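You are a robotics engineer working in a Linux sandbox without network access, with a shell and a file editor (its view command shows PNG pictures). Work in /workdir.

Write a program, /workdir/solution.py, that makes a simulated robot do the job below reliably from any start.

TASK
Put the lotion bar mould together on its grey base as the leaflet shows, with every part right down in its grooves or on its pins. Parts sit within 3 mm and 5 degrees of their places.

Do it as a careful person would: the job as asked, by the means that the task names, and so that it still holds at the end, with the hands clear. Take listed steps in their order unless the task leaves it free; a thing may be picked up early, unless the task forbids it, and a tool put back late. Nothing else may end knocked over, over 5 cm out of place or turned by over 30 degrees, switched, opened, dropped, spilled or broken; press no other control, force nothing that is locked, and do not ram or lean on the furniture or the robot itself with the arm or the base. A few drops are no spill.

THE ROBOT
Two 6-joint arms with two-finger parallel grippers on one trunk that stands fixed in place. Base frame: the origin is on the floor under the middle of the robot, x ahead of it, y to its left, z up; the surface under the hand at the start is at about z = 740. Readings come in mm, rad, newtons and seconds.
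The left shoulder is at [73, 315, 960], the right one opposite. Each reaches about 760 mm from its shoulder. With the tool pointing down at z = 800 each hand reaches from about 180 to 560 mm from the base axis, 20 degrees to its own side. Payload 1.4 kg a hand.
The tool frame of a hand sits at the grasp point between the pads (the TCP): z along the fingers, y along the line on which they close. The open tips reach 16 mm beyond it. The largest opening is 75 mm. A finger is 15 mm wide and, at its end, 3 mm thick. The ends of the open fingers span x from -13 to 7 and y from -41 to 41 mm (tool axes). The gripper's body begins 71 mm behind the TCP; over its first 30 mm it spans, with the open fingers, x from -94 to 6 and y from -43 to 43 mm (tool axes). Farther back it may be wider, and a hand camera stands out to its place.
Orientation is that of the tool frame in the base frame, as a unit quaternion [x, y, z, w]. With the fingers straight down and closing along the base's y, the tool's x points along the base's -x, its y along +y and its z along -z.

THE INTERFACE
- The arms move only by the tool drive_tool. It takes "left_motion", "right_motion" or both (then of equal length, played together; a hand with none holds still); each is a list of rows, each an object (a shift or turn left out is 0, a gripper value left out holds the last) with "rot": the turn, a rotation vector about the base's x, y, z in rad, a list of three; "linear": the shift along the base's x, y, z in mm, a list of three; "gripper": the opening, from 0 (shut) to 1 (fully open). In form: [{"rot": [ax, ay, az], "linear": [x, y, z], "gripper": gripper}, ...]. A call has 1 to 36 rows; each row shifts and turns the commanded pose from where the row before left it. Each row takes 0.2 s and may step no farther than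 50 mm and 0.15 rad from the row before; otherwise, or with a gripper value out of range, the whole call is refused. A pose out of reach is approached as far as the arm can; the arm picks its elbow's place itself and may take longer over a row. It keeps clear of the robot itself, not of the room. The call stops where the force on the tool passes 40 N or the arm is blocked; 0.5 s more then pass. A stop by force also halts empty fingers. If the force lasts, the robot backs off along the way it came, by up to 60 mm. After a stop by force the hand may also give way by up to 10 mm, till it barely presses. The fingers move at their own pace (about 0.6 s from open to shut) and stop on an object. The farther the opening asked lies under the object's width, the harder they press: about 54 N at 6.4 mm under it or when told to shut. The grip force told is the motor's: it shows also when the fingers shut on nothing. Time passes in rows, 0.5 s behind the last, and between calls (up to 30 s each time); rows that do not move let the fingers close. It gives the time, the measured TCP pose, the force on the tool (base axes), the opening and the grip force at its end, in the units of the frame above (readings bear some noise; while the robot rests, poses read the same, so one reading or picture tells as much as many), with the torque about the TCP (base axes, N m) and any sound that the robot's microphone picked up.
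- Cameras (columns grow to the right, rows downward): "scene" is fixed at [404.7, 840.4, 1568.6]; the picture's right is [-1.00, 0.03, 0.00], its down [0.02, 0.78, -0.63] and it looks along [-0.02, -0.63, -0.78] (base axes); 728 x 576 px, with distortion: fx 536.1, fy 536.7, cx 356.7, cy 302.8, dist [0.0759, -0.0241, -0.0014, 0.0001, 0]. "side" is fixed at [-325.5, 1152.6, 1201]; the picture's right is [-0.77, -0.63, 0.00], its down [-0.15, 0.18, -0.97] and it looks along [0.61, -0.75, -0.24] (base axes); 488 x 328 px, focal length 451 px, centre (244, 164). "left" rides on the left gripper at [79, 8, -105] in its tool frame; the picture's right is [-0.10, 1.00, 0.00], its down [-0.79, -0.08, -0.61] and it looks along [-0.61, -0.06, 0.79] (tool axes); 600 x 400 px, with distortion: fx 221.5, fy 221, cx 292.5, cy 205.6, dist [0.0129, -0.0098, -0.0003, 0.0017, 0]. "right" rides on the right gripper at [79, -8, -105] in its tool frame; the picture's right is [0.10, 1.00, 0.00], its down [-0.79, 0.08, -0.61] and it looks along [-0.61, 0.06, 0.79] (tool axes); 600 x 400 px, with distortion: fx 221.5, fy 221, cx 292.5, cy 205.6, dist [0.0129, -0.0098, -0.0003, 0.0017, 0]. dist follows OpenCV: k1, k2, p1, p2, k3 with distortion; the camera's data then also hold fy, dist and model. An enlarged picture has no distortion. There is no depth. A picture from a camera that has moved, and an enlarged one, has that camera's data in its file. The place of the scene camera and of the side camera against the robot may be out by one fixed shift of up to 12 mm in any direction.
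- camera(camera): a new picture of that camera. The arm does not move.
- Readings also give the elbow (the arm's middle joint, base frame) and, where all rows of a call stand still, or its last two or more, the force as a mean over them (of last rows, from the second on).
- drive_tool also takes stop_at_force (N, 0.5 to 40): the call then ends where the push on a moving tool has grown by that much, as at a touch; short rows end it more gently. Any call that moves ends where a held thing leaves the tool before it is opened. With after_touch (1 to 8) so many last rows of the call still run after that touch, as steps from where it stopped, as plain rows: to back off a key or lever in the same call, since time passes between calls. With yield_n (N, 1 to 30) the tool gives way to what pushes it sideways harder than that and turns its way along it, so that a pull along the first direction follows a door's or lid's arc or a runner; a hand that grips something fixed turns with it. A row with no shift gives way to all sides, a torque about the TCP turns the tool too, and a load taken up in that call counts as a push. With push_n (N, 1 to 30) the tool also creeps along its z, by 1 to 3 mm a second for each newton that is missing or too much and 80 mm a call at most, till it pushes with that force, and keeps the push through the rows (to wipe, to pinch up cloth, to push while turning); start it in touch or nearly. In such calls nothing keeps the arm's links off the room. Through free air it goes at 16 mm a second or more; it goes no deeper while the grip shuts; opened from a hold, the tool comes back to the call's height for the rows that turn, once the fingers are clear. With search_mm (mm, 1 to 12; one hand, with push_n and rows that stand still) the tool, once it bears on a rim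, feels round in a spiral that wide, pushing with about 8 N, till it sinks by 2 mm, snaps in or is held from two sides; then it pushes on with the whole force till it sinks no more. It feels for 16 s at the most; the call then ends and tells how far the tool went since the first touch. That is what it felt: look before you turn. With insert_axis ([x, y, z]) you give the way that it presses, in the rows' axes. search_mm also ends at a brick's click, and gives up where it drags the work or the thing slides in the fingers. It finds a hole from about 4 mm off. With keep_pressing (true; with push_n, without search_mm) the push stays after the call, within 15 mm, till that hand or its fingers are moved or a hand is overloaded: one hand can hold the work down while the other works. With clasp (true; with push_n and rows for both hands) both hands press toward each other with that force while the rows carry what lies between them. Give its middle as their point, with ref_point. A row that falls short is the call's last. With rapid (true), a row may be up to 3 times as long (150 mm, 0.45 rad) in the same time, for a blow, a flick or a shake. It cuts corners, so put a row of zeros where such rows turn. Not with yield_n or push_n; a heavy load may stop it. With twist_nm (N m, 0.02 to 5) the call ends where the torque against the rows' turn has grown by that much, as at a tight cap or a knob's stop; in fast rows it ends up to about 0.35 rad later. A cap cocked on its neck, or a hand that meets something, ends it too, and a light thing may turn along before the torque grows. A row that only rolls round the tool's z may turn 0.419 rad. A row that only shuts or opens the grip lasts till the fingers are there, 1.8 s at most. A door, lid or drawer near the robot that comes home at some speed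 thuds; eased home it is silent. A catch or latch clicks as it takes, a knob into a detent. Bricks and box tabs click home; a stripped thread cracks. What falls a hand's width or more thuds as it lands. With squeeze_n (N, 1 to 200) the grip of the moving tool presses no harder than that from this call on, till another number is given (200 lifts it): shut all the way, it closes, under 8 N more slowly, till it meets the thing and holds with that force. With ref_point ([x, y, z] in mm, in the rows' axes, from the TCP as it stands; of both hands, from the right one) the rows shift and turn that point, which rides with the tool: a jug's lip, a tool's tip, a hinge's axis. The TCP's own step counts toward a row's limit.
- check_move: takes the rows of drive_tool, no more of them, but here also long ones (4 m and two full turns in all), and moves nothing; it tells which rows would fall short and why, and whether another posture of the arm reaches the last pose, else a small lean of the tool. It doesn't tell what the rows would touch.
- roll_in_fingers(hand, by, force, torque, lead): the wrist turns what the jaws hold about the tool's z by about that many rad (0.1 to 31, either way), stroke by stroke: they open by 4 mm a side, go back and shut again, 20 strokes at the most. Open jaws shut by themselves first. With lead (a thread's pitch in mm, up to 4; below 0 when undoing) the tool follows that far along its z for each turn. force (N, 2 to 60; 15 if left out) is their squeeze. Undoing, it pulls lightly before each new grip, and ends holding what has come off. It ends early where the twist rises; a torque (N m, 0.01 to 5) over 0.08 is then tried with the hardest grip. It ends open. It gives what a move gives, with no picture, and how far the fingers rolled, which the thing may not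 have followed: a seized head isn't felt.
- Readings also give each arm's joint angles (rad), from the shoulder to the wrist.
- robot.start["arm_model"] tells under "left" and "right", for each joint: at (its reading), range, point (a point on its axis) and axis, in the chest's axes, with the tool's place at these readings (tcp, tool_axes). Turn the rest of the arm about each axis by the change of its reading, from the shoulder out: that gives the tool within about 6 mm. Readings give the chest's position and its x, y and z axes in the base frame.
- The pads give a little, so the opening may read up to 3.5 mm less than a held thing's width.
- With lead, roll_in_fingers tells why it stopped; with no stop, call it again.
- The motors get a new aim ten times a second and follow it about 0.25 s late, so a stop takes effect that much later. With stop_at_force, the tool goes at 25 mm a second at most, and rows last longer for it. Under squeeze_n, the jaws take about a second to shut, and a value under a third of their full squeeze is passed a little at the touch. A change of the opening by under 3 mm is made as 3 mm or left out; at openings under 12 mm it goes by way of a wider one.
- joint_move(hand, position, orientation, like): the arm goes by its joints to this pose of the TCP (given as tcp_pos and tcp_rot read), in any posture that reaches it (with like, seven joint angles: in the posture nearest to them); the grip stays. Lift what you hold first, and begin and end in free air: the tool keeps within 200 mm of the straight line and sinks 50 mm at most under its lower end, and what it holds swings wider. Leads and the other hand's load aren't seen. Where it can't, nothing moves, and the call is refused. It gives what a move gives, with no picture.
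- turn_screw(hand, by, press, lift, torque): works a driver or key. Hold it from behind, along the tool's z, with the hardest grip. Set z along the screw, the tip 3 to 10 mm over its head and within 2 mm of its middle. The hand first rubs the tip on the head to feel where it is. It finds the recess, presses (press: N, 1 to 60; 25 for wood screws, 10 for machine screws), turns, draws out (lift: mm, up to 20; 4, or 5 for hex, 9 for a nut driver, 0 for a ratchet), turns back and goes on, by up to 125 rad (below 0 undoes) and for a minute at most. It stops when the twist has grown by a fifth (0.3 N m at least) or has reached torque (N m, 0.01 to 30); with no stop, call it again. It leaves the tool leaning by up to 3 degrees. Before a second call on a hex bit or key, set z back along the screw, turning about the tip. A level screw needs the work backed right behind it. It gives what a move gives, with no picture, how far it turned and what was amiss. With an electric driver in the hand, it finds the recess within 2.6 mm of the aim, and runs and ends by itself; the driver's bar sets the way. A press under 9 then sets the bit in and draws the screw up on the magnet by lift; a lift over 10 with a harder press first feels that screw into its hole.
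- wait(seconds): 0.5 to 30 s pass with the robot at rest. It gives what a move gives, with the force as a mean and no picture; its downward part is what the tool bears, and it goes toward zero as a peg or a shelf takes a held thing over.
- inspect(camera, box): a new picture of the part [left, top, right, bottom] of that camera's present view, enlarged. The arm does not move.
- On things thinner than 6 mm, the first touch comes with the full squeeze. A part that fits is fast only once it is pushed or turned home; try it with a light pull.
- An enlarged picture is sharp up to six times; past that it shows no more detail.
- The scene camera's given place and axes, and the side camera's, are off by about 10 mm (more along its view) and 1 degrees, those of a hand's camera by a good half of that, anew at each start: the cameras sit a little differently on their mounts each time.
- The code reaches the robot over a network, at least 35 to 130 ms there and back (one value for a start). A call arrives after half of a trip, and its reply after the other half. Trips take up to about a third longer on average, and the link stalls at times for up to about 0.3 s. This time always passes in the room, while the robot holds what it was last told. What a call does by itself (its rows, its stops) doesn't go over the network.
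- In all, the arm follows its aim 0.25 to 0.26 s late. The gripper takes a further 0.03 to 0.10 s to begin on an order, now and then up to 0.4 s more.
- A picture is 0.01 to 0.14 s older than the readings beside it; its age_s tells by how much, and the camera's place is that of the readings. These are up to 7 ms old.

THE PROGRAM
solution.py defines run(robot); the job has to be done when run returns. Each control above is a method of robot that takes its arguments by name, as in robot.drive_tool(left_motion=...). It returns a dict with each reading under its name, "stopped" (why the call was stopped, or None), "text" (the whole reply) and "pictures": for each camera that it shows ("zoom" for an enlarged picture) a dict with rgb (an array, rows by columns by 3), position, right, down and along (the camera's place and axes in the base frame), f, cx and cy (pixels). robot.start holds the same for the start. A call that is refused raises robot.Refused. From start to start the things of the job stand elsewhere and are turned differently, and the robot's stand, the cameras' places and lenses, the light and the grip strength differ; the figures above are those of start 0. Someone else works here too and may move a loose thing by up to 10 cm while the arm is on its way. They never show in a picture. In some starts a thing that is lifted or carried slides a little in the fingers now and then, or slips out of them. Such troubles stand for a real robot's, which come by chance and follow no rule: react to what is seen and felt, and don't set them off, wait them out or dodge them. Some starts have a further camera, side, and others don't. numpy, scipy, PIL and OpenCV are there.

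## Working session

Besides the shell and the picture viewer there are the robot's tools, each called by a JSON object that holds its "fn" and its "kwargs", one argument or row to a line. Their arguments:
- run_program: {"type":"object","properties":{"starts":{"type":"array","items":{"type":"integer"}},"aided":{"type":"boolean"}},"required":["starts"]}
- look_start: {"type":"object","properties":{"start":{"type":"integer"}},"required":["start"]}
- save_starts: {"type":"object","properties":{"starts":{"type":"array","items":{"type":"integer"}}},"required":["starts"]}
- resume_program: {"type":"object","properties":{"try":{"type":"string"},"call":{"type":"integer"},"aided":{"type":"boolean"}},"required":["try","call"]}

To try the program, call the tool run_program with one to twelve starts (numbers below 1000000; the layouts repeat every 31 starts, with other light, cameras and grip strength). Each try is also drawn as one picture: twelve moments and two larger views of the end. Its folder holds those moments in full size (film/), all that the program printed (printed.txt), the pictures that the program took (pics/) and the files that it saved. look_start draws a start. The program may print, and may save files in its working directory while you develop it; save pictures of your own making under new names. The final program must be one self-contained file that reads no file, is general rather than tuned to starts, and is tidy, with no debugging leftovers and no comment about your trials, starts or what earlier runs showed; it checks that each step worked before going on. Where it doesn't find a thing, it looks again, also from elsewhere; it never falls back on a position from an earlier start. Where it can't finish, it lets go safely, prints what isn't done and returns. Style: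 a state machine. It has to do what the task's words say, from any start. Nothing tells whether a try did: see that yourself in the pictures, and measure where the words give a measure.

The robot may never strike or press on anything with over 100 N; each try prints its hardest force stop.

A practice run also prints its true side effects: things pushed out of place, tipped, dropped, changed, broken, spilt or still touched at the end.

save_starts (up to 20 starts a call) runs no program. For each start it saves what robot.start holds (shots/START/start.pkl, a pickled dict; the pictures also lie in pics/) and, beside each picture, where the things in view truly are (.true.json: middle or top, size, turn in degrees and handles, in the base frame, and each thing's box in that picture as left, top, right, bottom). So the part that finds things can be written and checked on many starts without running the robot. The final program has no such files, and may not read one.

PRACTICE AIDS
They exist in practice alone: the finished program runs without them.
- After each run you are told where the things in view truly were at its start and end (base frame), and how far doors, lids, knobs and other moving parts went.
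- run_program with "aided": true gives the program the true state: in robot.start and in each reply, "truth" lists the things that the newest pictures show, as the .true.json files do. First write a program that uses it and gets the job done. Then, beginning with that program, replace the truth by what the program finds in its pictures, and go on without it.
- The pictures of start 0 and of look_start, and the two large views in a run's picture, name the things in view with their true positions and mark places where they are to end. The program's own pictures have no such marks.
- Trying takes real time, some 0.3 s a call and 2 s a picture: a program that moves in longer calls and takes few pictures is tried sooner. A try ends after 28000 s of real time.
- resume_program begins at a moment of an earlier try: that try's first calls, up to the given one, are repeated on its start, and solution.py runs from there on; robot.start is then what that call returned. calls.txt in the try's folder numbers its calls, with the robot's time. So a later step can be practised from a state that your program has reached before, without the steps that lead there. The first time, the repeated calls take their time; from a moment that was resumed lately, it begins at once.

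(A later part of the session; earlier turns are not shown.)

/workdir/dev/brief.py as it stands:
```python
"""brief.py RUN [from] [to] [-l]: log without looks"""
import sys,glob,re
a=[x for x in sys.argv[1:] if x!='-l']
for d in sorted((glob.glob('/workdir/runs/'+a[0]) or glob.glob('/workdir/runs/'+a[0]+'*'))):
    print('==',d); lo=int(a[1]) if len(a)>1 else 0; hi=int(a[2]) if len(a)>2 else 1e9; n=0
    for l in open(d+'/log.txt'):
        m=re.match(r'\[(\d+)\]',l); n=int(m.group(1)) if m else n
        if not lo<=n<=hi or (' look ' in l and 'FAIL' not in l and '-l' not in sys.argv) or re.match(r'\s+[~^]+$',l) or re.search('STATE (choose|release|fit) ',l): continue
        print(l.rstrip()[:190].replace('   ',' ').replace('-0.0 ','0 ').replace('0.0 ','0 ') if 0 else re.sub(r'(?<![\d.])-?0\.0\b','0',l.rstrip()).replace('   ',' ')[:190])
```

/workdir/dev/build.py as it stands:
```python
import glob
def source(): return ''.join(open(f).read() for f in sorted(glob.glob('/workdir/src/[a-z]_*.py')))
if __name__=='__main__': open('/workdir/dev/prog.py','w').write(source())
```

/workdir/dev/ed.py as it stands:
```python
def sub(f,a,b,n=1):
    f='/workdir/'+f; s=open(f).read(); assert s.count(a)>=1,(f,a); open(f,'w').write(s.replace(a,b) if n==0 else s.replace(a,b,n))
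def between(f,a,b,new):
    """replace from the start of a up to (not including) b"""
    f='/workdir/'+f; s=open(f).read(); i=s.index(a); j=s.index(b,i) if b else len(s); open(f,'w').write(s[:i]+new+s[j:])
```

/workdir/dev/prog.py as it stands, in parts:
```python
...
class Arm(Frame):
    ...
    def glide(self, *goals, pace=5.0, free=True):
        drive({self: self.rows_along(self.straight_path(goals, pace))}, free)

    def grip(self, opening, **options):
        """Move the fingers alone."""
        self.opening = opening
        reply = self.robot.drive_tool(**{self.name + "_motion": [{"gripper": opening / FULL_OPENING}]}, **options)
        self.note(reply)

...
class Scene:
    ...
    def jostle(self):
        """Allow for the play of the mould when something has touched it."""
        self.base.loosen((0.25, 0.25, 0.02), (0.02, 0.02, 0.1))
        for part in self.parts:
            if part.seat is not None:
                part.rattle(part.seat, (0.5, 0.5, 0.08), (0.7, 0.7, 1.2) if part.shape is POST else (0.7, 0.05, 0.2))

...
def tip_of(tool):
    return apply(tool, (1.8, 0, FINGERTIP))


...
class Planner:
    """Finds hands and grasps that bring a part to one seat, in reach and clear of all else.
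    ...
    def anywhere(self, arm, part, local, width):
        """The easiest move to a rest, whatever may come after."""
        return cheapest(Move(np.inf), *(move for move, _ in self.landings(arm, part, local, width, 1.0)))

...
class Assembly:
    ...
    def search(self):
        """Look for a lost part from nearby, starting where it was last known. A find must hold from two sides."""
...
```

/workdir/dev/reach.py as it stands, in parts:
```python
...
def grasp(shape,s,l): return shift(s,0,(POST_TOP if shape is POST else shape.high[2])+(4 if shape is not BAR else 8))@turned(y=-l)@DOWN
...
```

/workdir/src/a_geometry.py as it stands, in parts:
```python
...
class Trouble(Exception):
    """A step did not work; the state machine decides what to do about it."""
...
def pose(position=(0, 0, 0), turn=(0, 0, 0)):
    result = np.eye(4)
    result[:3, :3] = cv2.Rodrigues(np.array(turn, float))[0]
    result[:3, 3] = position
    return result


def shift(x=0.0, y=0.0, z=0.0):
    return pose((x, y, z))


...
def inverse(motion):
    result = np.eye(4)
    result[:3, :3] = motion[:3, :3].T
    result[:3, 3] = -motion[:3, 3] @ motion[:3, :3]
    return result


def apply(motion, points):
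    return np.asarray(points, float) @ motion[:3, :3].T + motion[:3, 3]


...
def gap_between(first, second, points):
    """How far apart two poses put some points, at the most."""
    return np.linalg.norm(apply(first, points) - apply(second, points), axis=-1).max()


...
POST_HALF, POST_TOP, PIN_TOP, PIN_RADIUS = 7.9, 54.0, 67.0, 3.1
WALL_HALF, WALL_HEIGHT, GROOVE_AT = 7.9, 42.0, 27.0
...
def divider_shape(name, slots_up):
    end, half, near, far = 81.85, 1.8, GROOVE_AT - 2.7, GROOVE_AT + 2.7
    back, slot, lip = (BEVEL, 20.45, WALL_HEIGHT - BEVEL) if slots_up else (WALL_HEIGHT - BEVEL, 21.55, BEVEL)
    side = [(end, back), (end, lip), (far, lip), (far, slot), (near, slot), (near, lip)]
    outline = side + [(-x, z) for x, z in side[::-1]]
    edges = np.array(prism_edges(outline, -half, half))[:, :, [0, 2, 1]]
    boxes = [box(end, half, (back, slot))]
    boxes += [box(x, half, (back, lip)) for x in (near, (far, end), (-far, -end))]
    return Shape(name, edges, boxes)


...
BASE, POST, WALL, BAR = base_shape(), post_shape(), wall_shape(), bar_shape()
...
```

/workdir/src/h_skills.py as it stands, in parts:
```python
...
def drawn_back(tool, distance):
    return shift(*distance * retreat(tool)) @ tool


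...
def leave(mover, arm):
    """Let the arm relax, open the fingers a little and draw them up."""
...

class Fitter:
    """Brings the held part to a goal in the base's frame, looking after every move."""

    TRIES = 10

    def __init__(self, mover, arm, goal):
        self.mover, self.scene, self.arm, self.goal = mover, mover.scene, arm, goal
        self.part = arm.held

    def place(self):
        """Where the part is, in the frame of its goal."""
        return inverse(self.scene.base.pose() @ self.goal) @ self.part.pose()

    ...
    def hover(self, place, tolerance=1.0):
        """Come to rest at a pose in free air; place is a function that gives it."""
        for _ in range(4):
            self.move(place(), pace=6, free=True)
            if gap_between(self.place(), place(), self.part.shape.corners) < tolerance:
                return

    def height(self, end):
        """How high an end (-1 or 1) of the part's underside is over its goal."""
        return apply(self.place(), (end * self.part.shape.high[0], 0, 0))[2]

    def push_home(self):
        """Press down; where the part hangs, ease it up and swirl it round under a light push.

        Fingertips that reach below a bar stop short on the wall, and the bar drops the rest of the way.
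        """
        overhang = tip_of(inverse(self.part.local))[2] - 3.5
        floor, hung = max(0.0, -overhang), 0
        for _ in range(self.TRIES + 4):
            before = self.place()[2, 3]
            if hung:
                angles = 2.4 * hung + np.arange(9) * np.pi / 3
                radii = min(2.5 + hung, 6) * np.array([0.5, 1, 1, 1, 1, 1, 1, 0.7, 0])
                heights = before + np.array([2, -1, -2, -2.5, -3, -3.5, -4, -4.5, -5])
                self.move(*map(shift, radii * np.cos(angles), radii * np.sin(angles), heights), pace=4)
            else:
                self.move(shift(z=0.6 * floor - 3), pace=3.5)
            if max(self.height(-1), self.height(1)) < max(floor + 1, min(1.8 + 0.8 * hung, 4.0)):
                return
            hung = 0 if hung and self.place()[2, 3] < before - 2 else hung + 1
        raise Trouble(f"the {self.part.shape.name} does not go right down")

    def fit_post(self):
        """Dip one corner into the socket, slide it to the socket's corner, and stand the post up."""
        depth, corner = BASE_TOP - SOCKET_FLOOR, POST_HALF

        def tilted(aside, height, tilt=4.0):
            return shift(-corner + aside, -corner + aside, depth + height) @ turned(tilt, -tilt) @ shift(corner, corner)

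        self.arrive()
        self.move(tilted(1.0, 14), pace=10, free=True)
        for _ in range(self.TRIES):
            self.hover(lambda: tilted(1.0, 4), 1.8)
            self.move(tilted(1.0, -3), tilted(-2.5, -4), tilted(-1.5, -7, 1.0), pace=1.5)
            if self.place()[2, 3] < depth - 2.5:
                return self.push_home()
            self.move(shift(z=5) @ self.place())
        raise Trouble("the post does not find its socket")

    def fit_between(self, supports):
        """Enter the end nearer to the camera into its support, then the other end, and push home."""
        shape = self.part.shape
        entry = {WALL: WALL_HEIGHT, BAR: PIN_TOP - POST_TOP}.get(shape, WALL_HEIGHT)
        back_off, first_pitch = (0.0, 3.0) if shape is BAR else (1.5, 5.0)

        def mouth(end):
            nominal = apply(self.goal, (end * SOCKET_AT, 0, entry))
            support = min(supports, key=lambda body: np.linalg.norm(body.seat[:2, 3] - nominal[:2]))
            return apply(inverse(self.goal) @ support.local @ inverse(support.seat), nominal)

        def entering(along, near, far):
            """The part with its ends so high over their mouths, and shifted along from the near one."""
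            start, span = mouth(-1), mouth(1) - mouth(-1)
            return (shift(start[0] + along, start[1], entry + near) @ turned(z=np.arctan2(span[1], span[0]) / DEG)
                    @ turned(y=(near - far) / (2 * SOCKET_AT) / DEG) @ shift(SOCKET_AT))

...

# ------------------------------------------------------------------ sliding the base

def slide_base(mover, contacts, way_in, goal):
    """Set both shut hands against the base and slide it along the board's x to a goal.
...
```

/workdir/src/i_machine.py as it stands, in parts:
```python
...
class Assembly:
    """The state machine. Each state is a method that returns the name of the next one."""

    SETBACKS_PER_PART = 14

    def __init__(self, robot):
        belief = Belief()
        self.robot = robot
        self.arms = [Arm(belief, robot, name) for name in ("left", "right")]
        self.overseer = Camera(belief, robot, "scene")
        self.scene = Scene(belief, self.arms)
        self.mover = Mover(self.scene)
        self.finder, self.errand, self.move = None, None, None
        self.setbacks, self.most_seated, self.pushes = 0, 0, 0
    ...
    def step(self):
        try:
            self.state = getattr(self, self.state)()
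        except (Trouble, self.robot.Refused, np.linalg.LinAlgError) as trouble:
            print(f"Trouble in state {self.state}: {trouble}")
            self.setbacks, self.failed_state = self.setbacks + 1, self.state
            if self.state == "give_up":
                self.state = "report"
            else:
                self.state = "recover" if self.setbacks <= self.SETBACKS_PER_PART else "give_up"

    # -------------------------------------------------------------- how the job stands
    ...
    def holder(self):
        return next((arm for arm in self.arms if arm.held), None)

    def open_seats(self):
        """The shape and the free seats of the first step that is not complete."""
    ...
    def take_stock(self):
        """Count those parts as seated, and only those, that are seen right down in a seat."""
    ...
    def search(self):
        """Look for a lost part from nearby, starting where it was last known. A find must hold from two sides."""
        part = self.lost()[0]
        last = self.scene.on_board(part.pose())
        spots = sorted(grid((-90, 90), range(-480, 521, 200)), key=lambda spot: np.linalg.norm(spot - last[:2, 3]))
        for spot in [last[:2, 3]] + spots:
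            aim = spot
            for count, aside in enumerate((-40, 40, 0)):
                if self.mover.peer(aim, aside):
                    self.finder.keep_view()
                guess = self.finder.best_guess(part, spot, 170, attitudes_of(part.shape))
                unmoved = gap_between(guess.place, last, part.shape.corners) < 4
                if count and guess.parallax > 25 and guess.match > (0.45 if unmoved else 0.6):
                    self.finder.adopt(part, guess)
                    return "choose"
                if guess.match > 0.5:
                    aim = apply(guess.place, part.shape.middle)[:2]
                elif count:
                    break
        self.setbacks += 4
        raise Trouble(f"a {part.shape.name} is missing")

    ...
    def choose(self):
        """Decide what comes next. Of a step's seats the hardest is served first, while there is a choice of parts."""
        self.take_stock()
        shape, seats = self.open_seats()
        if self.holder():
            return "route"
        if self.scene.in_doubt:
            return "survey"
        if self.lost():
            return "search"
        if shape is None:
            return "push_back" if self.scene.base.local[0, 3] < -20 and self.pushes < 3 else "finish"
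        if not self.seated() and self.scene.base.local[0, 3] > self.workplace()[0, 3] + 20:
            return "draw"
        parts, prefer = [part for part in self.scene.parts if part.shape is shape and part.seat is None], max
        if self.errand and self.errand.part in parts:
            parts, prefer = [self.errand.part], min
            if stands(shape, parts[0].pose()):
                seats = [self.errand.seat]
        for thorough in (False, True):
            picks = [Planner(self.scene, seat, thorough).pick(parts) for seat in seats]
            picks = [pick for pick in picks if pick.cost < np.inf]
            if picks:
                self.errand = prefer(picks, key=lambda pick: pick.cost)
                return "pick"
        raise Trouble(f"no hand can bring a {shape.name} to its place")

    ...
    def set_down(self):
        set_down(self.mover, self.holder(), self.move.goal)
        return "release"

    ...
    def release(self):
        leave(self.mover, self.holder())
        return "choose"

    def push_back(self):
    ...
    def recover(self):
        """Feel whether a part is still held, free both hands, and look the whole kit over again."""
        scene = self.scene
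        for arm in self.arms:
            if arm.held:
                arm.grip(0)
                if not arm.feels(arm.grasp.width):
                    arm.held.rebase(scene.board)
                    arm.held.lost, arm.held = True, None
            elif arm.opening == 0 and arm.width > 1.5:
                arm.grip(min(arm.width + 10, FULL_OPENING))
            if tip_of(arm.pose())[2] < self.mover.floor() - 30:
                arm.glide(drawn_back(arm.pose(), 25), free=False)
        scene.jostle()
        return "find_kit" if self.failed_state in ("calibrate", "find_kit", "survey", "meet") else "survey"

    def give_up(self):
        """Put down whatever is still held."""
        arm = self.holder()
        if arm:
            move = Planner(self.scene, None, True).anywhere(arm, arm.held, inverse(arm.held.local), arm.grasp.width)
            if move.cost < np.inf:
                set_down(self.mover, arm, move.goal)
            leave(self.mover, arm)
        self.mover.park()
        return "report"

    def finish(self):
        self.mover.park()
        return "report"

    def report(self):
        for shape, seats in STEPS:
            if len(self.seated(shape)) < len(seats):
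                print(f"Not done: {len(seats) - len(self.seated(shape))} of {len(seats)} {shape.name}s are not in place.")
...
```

```bash
cd /workdir/dev; for a in "3 452 490" "6 80 112" "8 285 315" "13 165 195"; do set -- $a; python3 brief.py 024_start$1 $2 $3 -l | cut -c1-185; done
```

```text
== /workdir/runs/024_start3
[454] look l  be0.97/33 ct0.60/295 wl0.79/106 wl0.95/136 wl0.90/103 wl0.96/326 tr1.00/36 pr1.00/38 tip [-87.1  14.9  48.5] w15.4
[454] move to (0 0 2.3 | 0 0 0) got (-1.4 -0.3 7.0 | -0.4 0.2 0) hand (-19.7 0 36.3 | -0.1 -29.0 -0.2) m0.90/103 Fz 1.7
[457] look l  be0.20/52 ct0.21/321 ct0.87/11 wl0.76/104 wl0.55/146 wl0.92/68 wl0.42/317 tr1.00/34 pr1.00/39 tip [-87.5  14.5  44.2] w15.4
[457] move to (0 0 2.0 | 0 0 0) got (-0.8 -0.5 2.9 | 0.1 -0.5 -0.4) hand (-19.7 0 36.3 | -0.1 -29.0 -0.2) m0.92/68 Fz -0.2
[460] look l  be0.94/49 ct0.22/320 ct0.97/12 wl0.81/104 wl0.78/146 wl0.90/69 wl0.55/354 tr0.99/36 pr1.00/39 tip [-87.4  14. 44.4] w15.4
[463] look l  be0.98/46 ct0.20/317 ct0.93/15 wl0.82/102 wl0.93/141 wl0.25/104 wl0.88/361 tr0.86/39 pr1.00/39 tip [-87.2  14.1  44.8] w23.5
[466] look l  bd0.87/23 ct0.16/215 ct0.88/14 wl0.81/127 wl0.93/199 wl0.28/140 wl0.88/305 tr0.94/15 pr0.91/32 lr0.94/18 tip [-87.6  13.3  77.8] w23.5
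[466] PRINT Trouble in state release: the wall is not where it was
[466] STATE recover t=545 real=870
[466] STATE survey t=545 real=870
[469] look s  be0.91/137 bd0.81/562 ct0.77/52 wl0.96/107 wl0.91/101 wl0.98/169 tr0.96/18 pr0.94/11 tr0.98/13 pr0.83/12 lr0.99/30
[471] look s  be0.87/84 bd0.84/495 wl0.89/31 wl0.90/40 wl0.99/49 tr0.95/13 pr0.94/11 tr0.98/13 pr0.83/12 lr1.00/30
[473] look s  be0.65/69 bd0.90/334 ct0.88/30 ct0.61/51 ct0.76/51 wl0.96/147 wl0.96/221 wl0.99/76 tr0.98/65 pr0.89/40 tr0.99/51 pr0.83/37 lr0.59/67 lr0.94/168
[475] look s  be0.86/242 bd0.88/349 ct0.93/24 ct0.40/49 ct0.57/45 ct0.78/61 wl0.94/125 wl0.95/196 wl0.99/200 tr0.98/58 pr0.86/37 tr0.99/49 pr0.82/34 lr0.48/46 lr0.87/77
[475] STATE search t=552 real=880
[478] look l  be0.90/212 bd0.68/120 ct0.24/75 ct0.39/37 ct0.61/21 wl0.84/191 wl0.82/101 wl0.92/313 tr0.83/12 tip [-96.5  49.3 139.7] w74.9
[478] guess wall near [-208. -3.] score 6.7 match 1.00 par 19 (-208.0 -2.8 20.1 | -0.3 -0.4 89.9) mid [-208. -3. 41.]
[481] look l  be0.52/197 bd0.68/421 ct0.46/113 ct0.59/108 wl0.92/85 wl0.76/64 wl0.63/46 tr0.90/12 pr0.85/13 lr0.82/28 lr0.84/49 tip [-136.6 -1.4  139.7] w74.9
[481] guess wall near [-208. -3.] score 9.4 match 0.98 par 56 (-208.3 -2.6 20.4 | 0.1 -0.2 -90.1) mid [-208. -3. 41.]
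[481] STATE pick t=568 real=898 right teal divider at (-0.1 -147.2 0.1 | -0.1 0.1 -0.1) seat (27.0 0 20.0 | 0 0 90.0) cost 7 approach (-46.2 0 39.9 | 0 -29.0 0) open 18 depth 17
[485] look r  be0.75/246 bd0.81/616 ct0.85/105 ct0.90/13 wl0.84/230 wl0.98/303 wl0.61/23 tr0.97/169 pr0.79/231 tr0.93/264 pr0.78/145 lr0.94/87 lr0.74/101 tip [  79.1 -141.2 98.3] w18.0
[488] look r  be0.72/305 bd0.72/453 ct0.76/125 wl0.95/168 wl0.83/342 tr0.97/170 pr0.83/262 tr0.92/223 pr0.84/63 lr0.78/29 lr0.98/83 tip [  79.  -142.1 50.3] w18.0
== /workdir/runs/024_start6
[80] look l  be0.56/262 bd0.78/268 ct0.88/280 wl0.84/85 wl0.97/22 tr0.93/292 pr0.91/136 tr0.96/34 pr0.86/12 lr0.99/46 tip [ 84.6 -87.9  58.2] w15.3
[80] move to (1.0 1.0 17.1 | 4.0 -4.0 0) got (1.5 1.2 17.9 | 4.0 -4.1 0.2) hand (-7.7 0 47.4 | 0.3 -29.0 0.6) m0.88/280 Fz 0.2
[83] look l  be0.93/259 bd0.72/253 ct0.85/231 wl0.83/77 wl0.99/17 tr0.93/278 pr0.92/140 tr1.00/36 lr0.99/43 tip [ 84.5 -88.1  46.3] w15.3
[83] move to (-1.5 -1.5 5.3 | 1.0 -1.0 0) got (-0.1 -0.4 5.8 | 1.5 -1.3 0.1) hand (-7.9 0 47.4 | 0.3 -29.1 0.7) m0.85/231 Fz -0.3
[86] look l  be0.96/279 bd0.69/250 ct0.85/198 wl0.84/76 wl0.99/13 tr0.91/259 pr0.88/125 tr0.97/33 pr0.88/10 lr0.99/43 tip [ 85.3 -87.4  40.5] w15.3
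[86] move to (0 0 -3.0 | 0 0 0) got (0.3 -0.4 -0.1 | 0.3 -0.4 -0.2) hand (-8.0 0 47.4 | 0.2 -29.2 0.7) m0.85/198 Fz 1.2
[89] look l  be0.95/273 bd0.68/248 ct0.86/212 wl0.83/77 wl0.99/13 tr0.95/267 pr0.90/127 tr0.97/34 pr0.88/10 lr0.99/43 tip [ 85.6 -87.3  42.3] w15.3
[92] look l  be0.91/269 bd0.62/238 ct0.52/353 wl0.86/76 wl0.99/13 tr0.95/251 pr0.91/127 tr1.00/34 pr0.89/10 lr0.99/43 tip [ 85.5 -87.3  42.2] w24.1
[95] look l  be0.73/265 bd0.60/306 ct0.34/263 wl0.76/108 wl0.80/25 tr0.45/318 pr0.81/86 tr0.85/57 pr0.89/20 lr0.69/35 lr0.94/83 tip [ 85.7 -87.5  87.7] w24.1
[95] PRINT Trouble in state release: the corner post is not where it was
[95] STATE recover t=98 real=179
[95] STATE survey t=98 real=179
[98] look s  be0.94/248 bd0.94/384 ct0.91/47 ct0.84/54 ct0.86/37 wl0.88/282 wl0.95/194 wl0.81/225 wl0.90/245 tr0.96/24 pr0.84/26 tr0.98/24 pr0.75/24 lr1.00/32 lr1.00/36
[100] look s  be0.88/100 bd0.93/348 ct0.93/47 ct0.82/54 ct0.90/37 wl0.92/282 wl0.97/194 wl0.86/252 wl0.92/245 tr0.96/24 pr0.84/26 tr0.98/24 pr0.75/24 lr1.00/32 lr1.00/36
[102] look s  be0.85/235 bd0.77/678 wl0.84/29 wl0.87/27 wl0.64/38 wl0.77/39 tr0.98/150 pr0.88/153 tr0.99/154 pr0.79/160 lr0.93/221 lr0.91/225
[104] look s  be0.91/454 bd0.88/389 wl0.95/266 wl0.95/156 wl0.62/38 wl0.79/39 tr0.98/186 pr0.85/187 tr0.99/71 pr0.71/24 lr1.00/32 lr1.00/36
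[104] STATE search t=105 real=190
[107] look r  be0.87/301 bd0.82/401 wl0.74/131 wl0.83/78 wl0.62/40 tr0.91/119 pr0.88/103 tr0.90/124 pr0.93/90 lr0.94/135 lr0.91/105 tip [ 36.5 -78.7 139. ] w75.1
[107] guess corner post near [-24. -88.] score 6.8 match 0.82 par 43 (-24.7 -88.6 8.6 | -0.3 -0.3 -0.7) mid [-25. -88.  42.]
[110] look r  be0.85/384 bd0.75/328 wl0.39/41 tr0.95/190 pr0.77/234 tr0.96/78 tip [  70.  -134.6  140.2] w75.1
[110] guess corner post near [-24. -88.] score 7.6 match 0.83 par 43 (-24.7 -88.7 8.5 | -0.4 -0.2 -0.7) mid [-25. -88.  42.]
[110] STATE pick t=120 real=207 left corner post at (-28.3 391.8 0.1 | 0.1 0.1 -0.1) seat (87.0 87.0 8.0 | 0 0 0) cost 0 approach (-3.6 0 49.0 | 0 -12.0 0) open 30 depth 34
== /workdir/runs/024_start8
[286] look l  be0.89/249 bd0.80/243 ct0.86/242 ct0.80/31 ct0.60/83 wl0.86/175 tr0.99/52 pr0.88/11 tip [87.8 60.3 76.4] w15.4
[286] move to (-1.4 0.4 40.2 | 0 -3.5 -0.2) got (-1.8 0.7 38.9 | 0.1 -3.3 -0.1) hand (-63.6 -0.2 35.7 | 0.6 -29.2 0.3) m0.86/175 Fz -0.9
[289] look l  be0.92/247 bd0.85/236 ct0.87/257 ct0.71/24 ct0.67/94 wl0.86/176 tr0.99/42 pr0.96/11 tip [88.  58.4 75.6] w15.4
[289] move to (-1.4 0.3 35.5 | 0 -0.3 -0.1) got (-0.8 1.0 35.5 | 0.3 -0.7 0) hand (-63.6 -0.2 35.7 | 0.6 -29.2 0.3) m0.86/176 Fz -0.8
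[292] look l  be0.95/228 bd0.90/157 ct0.93/15 ct0.74/297 ct0.72/11 ct0.59/42 wl0.89/51 tr1.00/34 tip [87.7 57.2 41.5] w15.4
[292] move to (0 0 -3.0 | 0 0 0) got (0.2 0.7 0.9 | 0.1 -0.3 -0.1) hand (-63.5 -0.2 35.7 | 0.6 -29.2 0.3) m0.89/51 Fz 2.5
[295] look l  be0.93/231 bd0.91/162 ct0.99/14 ct0.78/417 ct0.79/11 ct0.56/45 wl0.97/52 tr1.00/34 tip [87.6 57.3 42.1] w15.4
[298] look l  be0.95/255 bd0.86/140 ct0.86/15 ct0.73/241 ct0.73/14 ct0.67/36 wl0.51/83 tr1.00/34 tip [88.9 56.3 40.9] w23.4
[301] look l  be0.94/303 bd0.89/219 ct0.72/17 ct0.86/208 ct0.82/111 ct0.57/67 wl0.36/137 tr0.99/37 pr0.94/19 tr0.94/22 pr0.99/13 tip [90.4 54.6 73.2] w23.4
[301] PRINT Trouble in state release: the wall is not where it was
[301] STATE recover t=295 real=476
[301] STATE survey t=295 real=476
[304] look s  be0.58/230 bd0.87/348 ct0.82/57 ct0.99/40 wl0.73/231 wl0.83/226 wl0.80/268 tr0.97/15 pr0.90/13 tr0.97/15 pr0.87/17 lr1.00/40 lr1.00/51
[306] look s  be0.56/172 bd0.90/291 ct0.82/58 ct0.96/12 wl0.85/262 wl0.81/250 tr0.97/15 pr0.85/15 tr0.98/15 pr0.86/17 lr1.00/40 lr1.00/51
[308] look s  be0.44/170 bd0.86/439 ct0.59/63 ct0.79/52 ct0.95/11 wl0.85/85 wl0.74/77 tr0.98/160 pr0.91/159 tr0.99/138 pr0.91/97 lr0.96/163 lr0.91/206
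[310] look s  be0.64/326 bd0.88/320 ct0.63/51 ct0.82/73 ct0.75/61 ct0.90/59 wl0.84/85 wl0.78/90 tr0.97/142 pr0.91/125 tr0.99/57 pr0.88/20 lr1.00/40 lr1.00/51
[310] STATE search t=301 real=486
[313] look r  be0.26/273 bd0.73/414 ct0.61/53 ct0.71/74 wl0.80/40 wl0.75/93 tr0.88/94 pr0.79/76 tr0.88/31 pr0.82/23 lr0.81/37 lr0.96/67 tip [ -4.7  12.2 136.1] w74.7
[313] guess wall near [-30.  -0.] score 13.3 match 0.96 par 41 (-30.3 0.2 20.4 | 0.1 0 -90.2) mid [-30. 0.  41.]
== /workdir/runs/024_start13
[166] look l  be0.89/263 bd0.75/87 ct0.96/26 ct0.79/251 wl0.98/120 wl0.96/61 tr1.00/15 tip [-40.4  46.2  52.4] w15.0
[169] look l  be0.88/267 bd0.79/84 ct0.92/26 ct0.80/390 wl0.98/120 wl0.96/63 tr1.00/19 tip [-40.2  46. 53.5] w24.0
[172] look l  be0.66/200 bd0.63/90 ct0.89/16 ct0.60/303 wl0.98/88 wl0.95/66 tip [-40.2  45.9 100. ] w24.0
[172] STATE pick t=184 real=301 right corner post at (-154.6 45.4 19.8 | -0.2 0.1 -45.7) seat (87.0 -87.0 8.0 | 0 0 0) cost 0 approach (-3.6 0 49.0 | 0 -12.0 0) open 30 depth 34
[176] look r  be0.89/234 bd0.74/72 ct0.76/15 ct0.15/224 wl0.95/100 wl0.93/106 wl0.91/56 wl0.87/15 tip [-42. 48.7 125. ] w30.2
[176] PRINT Trouble in state pick: the corner post is not where it was
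[176] STATE recover t=196 real=308
[176] STATE survey t=196 real=308
[179] look s  be0.90/208 bd0.89/481 ct0.86/118 ct0.89/133 wl0.83/254 wl0.97/234 wl0.96/318 wl0.96/285 tr0.96/27 pr1.00/32 tr0.99/36 pr0.93/40 lr1.00/72 lr1.00/75
[181] look s  be0.89/108 bd0.90/460 ct0.80/129 ct0.88/141 wl0.95/189 wl0.98/238 wl0.99/180 wl0.94/285 tr0.96/27 pr1.00/32 tr0.99/36 pr0.93/40 lr1.00/72 lr1.00/75
[183] look s  be0.92/258 bd0.80/851 ct0.81/31 wl0.76/35 wl0.99/29 wl0.94/38 wl0.91/34 tr0.99/203 pr0.96/203 tr0.98/206 pr0.92/218 lr0.99/281 lr0.98/297
[185] look s  be0.93/418 bd0.88/481 ct0.86/52 wl0.83/245 wl0.97/226 wl0.96/257 wl0.78/75 tr0.99/232 pr0.95/212 tr0.99/37 pr0.93/42 lr1.00/72 lr1.00/75
[185] STATE search t=202 real=320
[188] look r  be0.84/373 bd0.76/291 ct0.65/146 ct0.67/18 ct0.60/11 wl0.77/167 wl0.83/230 wl0.92/25 wl0.72/97 tr0.90/21 pr0.86/19 tr0.75/16 lr0.56/32 lr0.81/62 tip [-91.2  51.4 137.9] w7
[188] guess corner post near [-155. 45.] score 10.1 match 0.79 par 63 (-153.2 44.1 20.2 | -0.1 -0.1 -45.0) mid [-153. 44. 54.]
[191] look r  be0.92/376 bd0.85/91 ct0.90/28 wl0.79/146 wl0.89/57 wl0.85/123 tip [-55.9  -1.6 140.9] w75.0
[191] guess corner post near [-155. 45.] score 10.8 match 0.76 par 63 (-153.2 44.1 20.2 | -0.1 0 -44.9) mid [-153. 44. 54.]
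[191] STATE pick t=216 real=336 right corner post at (-153.2 44.1 20.2 | -0.1 0 -44.9) seat (87.0 -87.0 8.0 | 0 0 0) cost 0 approach (-3.6 0 49.0 | 0 -12.0 0) open 30 depth 34
[194] look r  be0.86/157 bd0.72/75 ct0.73/15 ct0.81/171 wl0.93/102 wl0.95/105 wl0.93/56 wl0.88/16 tip [-41.2  44.4 126.5] w29.5
```

```bash
cd /workdir/dev; cat > fits.py <<'EOF'
"""fits.py RUNGLOB [shape letters]: one line a fit: commanded>got heights"""
import sys,glob,re
for d in sorted(glob.glob('/workdir/runs/'+sys.argv[1]+'*')):
    print('==',d); cur=None; name=''
    for l in open(d+'/log.txt'):
        m=re.search(r'STATE pick .*?(left|right) (\w+ ?\w*) at',l)
        if m: name=m.group(1)[0]+' '+m.group(2)[:6]
        if 'STATE fit' in l: cur=[l.split()[0],name]
        m=re.search(r'move to \((\S+) (\S+) (\S+) \|.*? got \((\S+) (\S+) (\S+) \|',l)
        if m and cur is not None: cur.append('%.0f>%.0f'%(float(m.group(3)),float(m.group(6))))
        if cur and ('STATE release' in l or 'PRINT' in l):
            if len(cur)-2>=int(sys.argv[2] if len(sys.argv)>2 else 0) or 'PRINT' in l: print(' '.join(cur)[:170],'!' if 'PRINT' in l else '')
            cur=None
EOF
python3 fits.py 024_start 8 | awk '/^==/{n=0} {n++; if(n<=9) print}'
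```

```text
== /workdir/runs/024_start0
[290] l wall 53>54 53>52 53>52 44>45 40>38 36>34 -3>9 4>8 2>7 2>7 2>6 1>6 2>6 1>6 2>6 1>6 1>6 1>6 1>6 1>6 !
[501] r teal d 53>51 53>52 44>48 52>50 53>51 53>51 44>48 52>51 53>53 44>47 51>49 53>51 44>48 52>51 53>52 53>54 44>45 40>42 36>39 40>42 36>38 -3>2 -3>2 
[697] r pink d 53>52 44>48 52>51 53>54 44>46 40>40 36>36 -3>1 
[746] r lock b !
[1368] l lock b !
== /workdir/runs/024_start1
[259] l wall 53>54 44>48 52>48 53>48 53>51 44>42 40>41 36>36 -3>1 
[539] r pink d 53>53 44>45 40>39 36>35 -3>4 -0>4 -0>4 -1>5 -0>4 -0>4 -1>5 -0>4 -1>4 -0>5 -0>4 -1>5 -0>4 -1>4 !
[607] r pink d 53>51 53>51 53>53 44>44 40>42 36>38 40>39 36>37 -3>4 -1>4 -1>4 -1>4 
[672] l pink d 53>50 53>52 44>44 40>41 36>34 -3>4 -1>4 -1>3 -2>3 
[727] l pink d 53>52 44>46 40>41 36>35 -3>24 19>20 -3>4 -1>4 -1>4 -1>4 -1>4 -1>4 -1>4 -1>4 -1>4 -1>4 -1>4 -1>4 !
[795] l pink d 53>51 53>52 44>47 51>48 53>52 44>46 40>42 36>36 -3>4 -1>4 -1>4 -1>4 -1>4 -1>4 -1>4 -1>4 -1>4 -1>4 -1>4 -1>4 -1>4 -1>4 !
[875] l pink d 53>53 44>46 40>43 36>37 -3>5 -0>4 -1>4 -1>4 -1>4 -1>4 
[930] l pink d 53>52 53>52 44>46 40>41 36>35 -3>4 -1>4 -1>4 -1>4 -1>4 
== /workdir/runs/024_start13
[248] l corner 27>24 17>18 5>10 15>15 17>19 17>14 17>15 5>13 18>21 17>19 17>18 5>8 -3>0 
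[780] r lock b 21>20 12>17 21>18 21>20 21>20 12>11 11>11 6>4 1>1 
== /workdir/runs/024_start19
[265] l wall 53>51 53>50 53>50 53>51 44>43 40>43 36>34 -3>1 
[687] r lock b 21>20 21>19 21>19 21>20 12>12 11>10 6>7 1>0 
== /workdir/runs/024_start20
[538] r pink d 53>51 44>49 53>53 53>53 44>45 40>41 36>35 -3>1 
[587] r lock b 21>19 21>21 12>19 23>19 21>20 12>12 11>10 6>7 -2>1 
[642] r lock b 21>21 12>13 11>10 6>10 11>11 6>9 11>11 6>9 1>4 
== /workdir/runs/024_start24
[250] l wall 53>52 53>52 53>52 53>52 44>45 40>42 36>35 -3>0 
[477] l pink d 53>50 53>52 44>44 40>41 36>35 -3>21 16>14 -3>2 -3>2 
[529] l pink d 53>54 44>42 40>40 36>36 -3>4 -1>4 -1>4 -1>4 -0>4 -1>5 -0>5 -0>5 0>5 -0>5 -0>5 -0>5 -0>5 -0>5 !
[597] l pink d 53>55 53>52 44>45 49>48 53>53 44>44 40>40 36>43 40>42 36>43 40>41 36>44 40>42 36>44 40>42 36>45 40>42 36>45 40>42 36>45 40>43 36>45 40>42 36>45 40>42 36>45 !
[688] l pink d 53>53 44>44 40>41 36>35 -3>3 -2>4 -1>4 -1>4 -1>4 -1>4 
[746] l pink d 53>52 44>43 40>39 36>35 -3>4 -1>4 -1>4 -1>4 -1>4 -1>4 -1>4 -0>4 -0>4 -1>4 -0>4 -0>4 -0>5 -0>5 !
[814] l pink d 53>55 44>45 49>50 53>53 44>45 40>40 36>35 -3>6 1>6 1>6 1>6 1>6 1>6 1>6 1>6 1>6 1>6 1>6 1>6 1>6 1>6 !
[891] l pink d 53>52 44>43 40>39 36>34 -3>5 -0>5 -0>5 0>5 0>5 -0>5 0>5 0>5 0>5 0>5 0>5 -0>5 -0>5 -0>6 !
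== /workdir/runs/024_start3
[360] l wall 53>51 53>51 53>51 53>52 44>45 40>40 36>36 -3>1 
[418] l wall 53>52 53>52 44>42 40>39 36>34 -3>7 2>7 2>7 2>7 2>7 2>7 2>3 
[596] r pink d 53>52 53>51 44>43 40>41 36>44 40>42 36>44 40>42 36>44 40>42 36>44 40>42 36>44 40>42 36>45 40>42 36>44 40>42 36>44 40>42 36>44 40>42 36>44 !
[679] r pink d 53>51 53>51 53>52 44>44 40>42 36>37 -3>4 -1>4 -1>4 -1>4 -1>4 -1>4 -1>4 -1>4 -1>4 -1>4 -1>4 -1>4 -1>4 -1>4 !
[754] r pink d 53>51 44>46 40>45 36>48 40>46 36>48 40>46 36>48 40>46 36>48 40>46 36>48 40>46 36>48 40>46 36>48 40>46 36>48 40>46 36>48 40>46 36>48 !
[834] r pink d 53>51 53>52 44>46 40>45 36>38 -3>9 4>9 4>9 4>8 3>8 3>9 4>8 3>8 3>9 4>8 3>8 3>8 3>8 3>8 !
[906] r pink d 53>50 53>53 44>45 40>41 36>44 40>41 36>44 40>40 36>42 40>40 36>42 40>39 36>42 40>39 36>42 40>40 36>42 40>40 36>42 40>39 36>42 40>40 36>42 !
[989] r pink d 53>52 53>53 44>46 40>42 36>42 40>40 36>42 40>39 36>42 40>41 36>42 40>39 36>42 40>40 36>42 40>39 36>42 40>39 36>42 40>39 36>42 40>40 36>42 !
== /workdir/runs/024_start6
== /workdir/runs/024_start7
[609] l pink d 53>52 44>44 40>39 36>36 -3>4 -1>4 -1>4 -0>4 -0>4 -0>5 -0>4 -1>5 -0>5 -0>4 -0>4 -0>4 -0>4 -1>5 !
[677] l pink d 53>54 53>54 53>53 44>44 40>40 36>34 -3>4 -0>4 -0>5 -0>5 -0>5 -0>5 -0>5 -0>4 -0>5 -0>5 -0>4 -0>5 -0>5 -0>4 !
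[751] l pink d 53>53 44>44 40>40 36>34 -3>4 -0>4 -0>5 -0>5 -0>5 -0>5 -0>5 -0>5 -0>5 -0>5 -0>5 -0>5 -0>5 -0>5 !
[819] l pink d 53>54 53>53 44>44 40>40 36>34 -3>5 -0>5 -0>5 -0>5 -0>5 -0>5 -0>5 -0>5 -0>5 -0>5 -0>5 -0>5 -0>5 -0>5 !
[890] l pink d 53>54 53>53 53>53 44>49 53>52 53>54 53>54 44>44 40>40 36>34 -3>25 20>17 -3>5 -0>5 -0>5 0>5 -0>5 0>5 -0>5 0>5 -0>5 0>5 -0>5 -0>5 !
[976] l pink d 53>54 53>53 53>53 44>44 40>41 36>44 40>41 36>44 40>41 36>43 40>41 36>44 40>41 36>44 40>41 36>44 40>41 36>44 40>41 36>44 40>41 36>44 40>41 36>44 !
[1061] l pink d 53>54 53>54 53>53 44>42 40>39 36>34 -3>5 -0>5 -0>5 -0>5 -0>5 -0>5 0>5 -0>5 -0>5 0>5 -0>5 0>5 -0>5 -0>5 !
[1135] l pink d 53>53 53>53 53>54 44>50 54>52 53>54 44>44 40>41 36>44 40>42 36>44 40>42 36>44 40>42 36>44 40>41 36>44 40>41 36>44 40>42 36>44 40>41 36>44 40>41 36>44 40>4 !
== /workdir/runs/024_start8
[576] r pink d 53>54 44>44 40>40 36>35 -3>22 17>22 16>18 -3>1 
[674] r lock b 21>20 21>22 21>19 21>19 12>11 11>15 6>9 2>5 
```

```bash
cd /workdir; cp -r src /tmp/src_bak3; cd dev; python3 - <<'EOF'
from ed import *
sub('src/a_geometry.py','81.85, 1.8, GROOVE_AT','81.85, 1.95, GROOVE_AT')
sub('src/h_skills.py','''class Fitter:
''','''def swirl(place, count):
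    """Poses that ease a part up from a place where it hangs, and go once round it under a growing push."""
    angles = 2.4 * count + np.arange(9) * np.pi / 3
    radii = min(2.5 + count, 6) * np.array([0.5, 1, 1, 1, 1, 1, 1, 0.7, 0])
    heights = (2, -1, -2, -2.5, -3, -3.5, -4, -4.5, -3 - 2 * min(count, 4))
    return [shift(*offset) @ place for offset in zip(radii * np.cos(angles), radii * np.sin(angles), heights)]


class Fitter:
''')
between('src/h_skills.py','    def push_home(self):','    def fit_post(self):','''    def push_home(self, travel):
        """Press the part down the rest of its travel, and swirl it where it hangs.

        Fingertips that reach below a bar stop short on the wall, and the bar drops the last bit.
        Any part that is nearly down and gets no farther is likewise left to its own weight.
        """
        floor, hung = max(0.0, 3.5 - tip_of(inverse(self.part.local))[2]), 0
        for _ in range(self.TRIES):
            before = self.place()[2, 3]
            self.move(*swirl(shift(z=before), hung) if hung else [shift(z=0.6 * floor - 3)], pace=3.5)
            if max(self.height(-1), self.height(1)) < max(floor + 1, min(2.5 + 3 * hung, 9, travel / 3)):
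                return
            hung = 0 if hung and self.place()[2, 3] < before - 2 else hung + 1
        raise Trouble(f"the {self.part.shape.name} does not go right down")

    def enter(self, end, goal, mouth_height, tries):
        """Push to a goal that has one end of the part inside its support; tells whether that end went in."""
        for count in range(tries):
            hanging = shift(z=self.height(end) - apply(goal, (end * self.part.shape.high[0], 0, 0))[2]) @ goal
            self.move(*swirl(hanging, count) if count else [], goal, pace=3.5 if count else 2.5)
            if self.height(end) < mouth_height - 2.5:
                return True
        return False

''')
sub('src/h_skills.py','return self.push_home()\n            self.move(shift(z=5)','return self.push_home(depth)\n            self.move(shift(z=5)')
sub('src/h_skills.py',"entry = {WALL: WALL_HEIGHT, BAR: PIN_TOP - POST_TOP}.get(shape, WALL_HEIGHT)\n        back_off, first_pitch = (0.0, 3.0) if shape is BAR else (1.5, 5.0)","entry, back_off, first_pitch = (PIN_TOP - POST_TOP, 0.0, 3.0) if shape is BAR else (WALL_HEIGHT, 1.5, 5.0)")
between('src/h_skills.py','''        for _ in range(self.TRIES):
            self.hover(lambda: entering(''','''

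# ------------------------------------------------------------------ sliding the base''','''        for _ in range(self.TRIES // 2):
            self.hover(lambda: entering(back_off, 4, 4 + rise), 2.2)
            if self.enter(-1, entering(back_off, -6, rise - 6), entry, 2):
                self.move(entering(-0.7 * back_off, -7, 4))
                if self.enter(1, entering(-0.7 * back_off, -8 - back_off, -6), entry, 3):
                    return self.push_home(entry)
            self.move(shift(z=entry + 5 - min(self.height(-1), self.height(1))) @ self.place())
        raise Trouble(f"the {shape.name} does not go in")
''')
sub('src/h_skills.py','TRIES = 10','TRIES = 9')
sub('src/i_machine.py','''            if self.state == "give_up":
                self.state = "report"
            else:
                self.state = "recover" if self.setbacks <= self.SETBACKS_PER_PART else "give_up"
''','''            if self.state in self.WAY_OUT:
                self.state = self.WAY_OUT[self.state]
            else:
                self.state = "give_up" if self.state == "recover" and self.exhausted() else "recover"

    def exhausted(self):
        return self.setbacks > self.SETBACKS_PER_PART
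''')
sub('src/i_machine.py','''    SETBACKS_PER_PART = 14
''','''    SETBACKS_PER_PART = 14
    WAY_OUT = {"give_up": "let_go", "let_go": "finish", "finish": "report"}
''')
sub('src/i_machine.py','''        leave(self.mover, self.holder())
        return "choose"
''','''        """Let go. A fitted part that does not seem right down is looked at again, from other sides."""
        part = self.holder().held
        leave(self.mover, self.holder())
        self.take_stock()
        if self.move.state == "fit" and part.seat is None:
            part.lost = self.scene.in_doubt = True
        return "choose"
''')
sub('src/i_machine.py','''        scene.jostle()
        return "find_kit" if''','''        scene.jostle()
        if self.exhausted():
            return "give_up"
        return "find_kit" if''')
between('src/i_machine.py','    def give_up(self):','    def finish(self):','''    def give_up(self):
        """Bring whatever is still held to a rest."""
        arm = self.holder()
        if arm:
            move = Planner(self.scene, None, True).anywhere(arm, arm.held, inverse(arm.held.local), arm.grasp.width)
            if move.cost < np.inf:
                set_down(self.mover, arm, move.goal)
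        return "let_go"

    def let_go(self):
        arm = self.holder()
        if arm:
            arm.held = None
            arm.grip(arm.grasp.width + 10)
            arm.glide(drawn_back(arm.pose(), arm.grasp.depth + 12))
        return "finish"

''')
sub('src/i_machine.py','''        self.take_stock()
        shape, seats = self.open_seats()
        if self.holder():''','''        self.take_stock()
        shape, seats = self.open_seats()
        if self.exhausted():
            return "give_up"
        if self.holder():''')
sub('src/i_machine.py','unmoved = gap_between(guess.place, last, part.shape.corners) < 4','unmoved = min(gap_between(guess.place @ relabel, last, part.shape.corners) for relabel in part.shape.symmetries) < 7')
EOF
python3 build.py && python3 -c "import prog"; cat cfg.json; cat ../solution.py
```

```text
{}
import sys; sys.path.insert(0,'/workdir/dev')
import harness
def run(robot): harness.run(robot)
```

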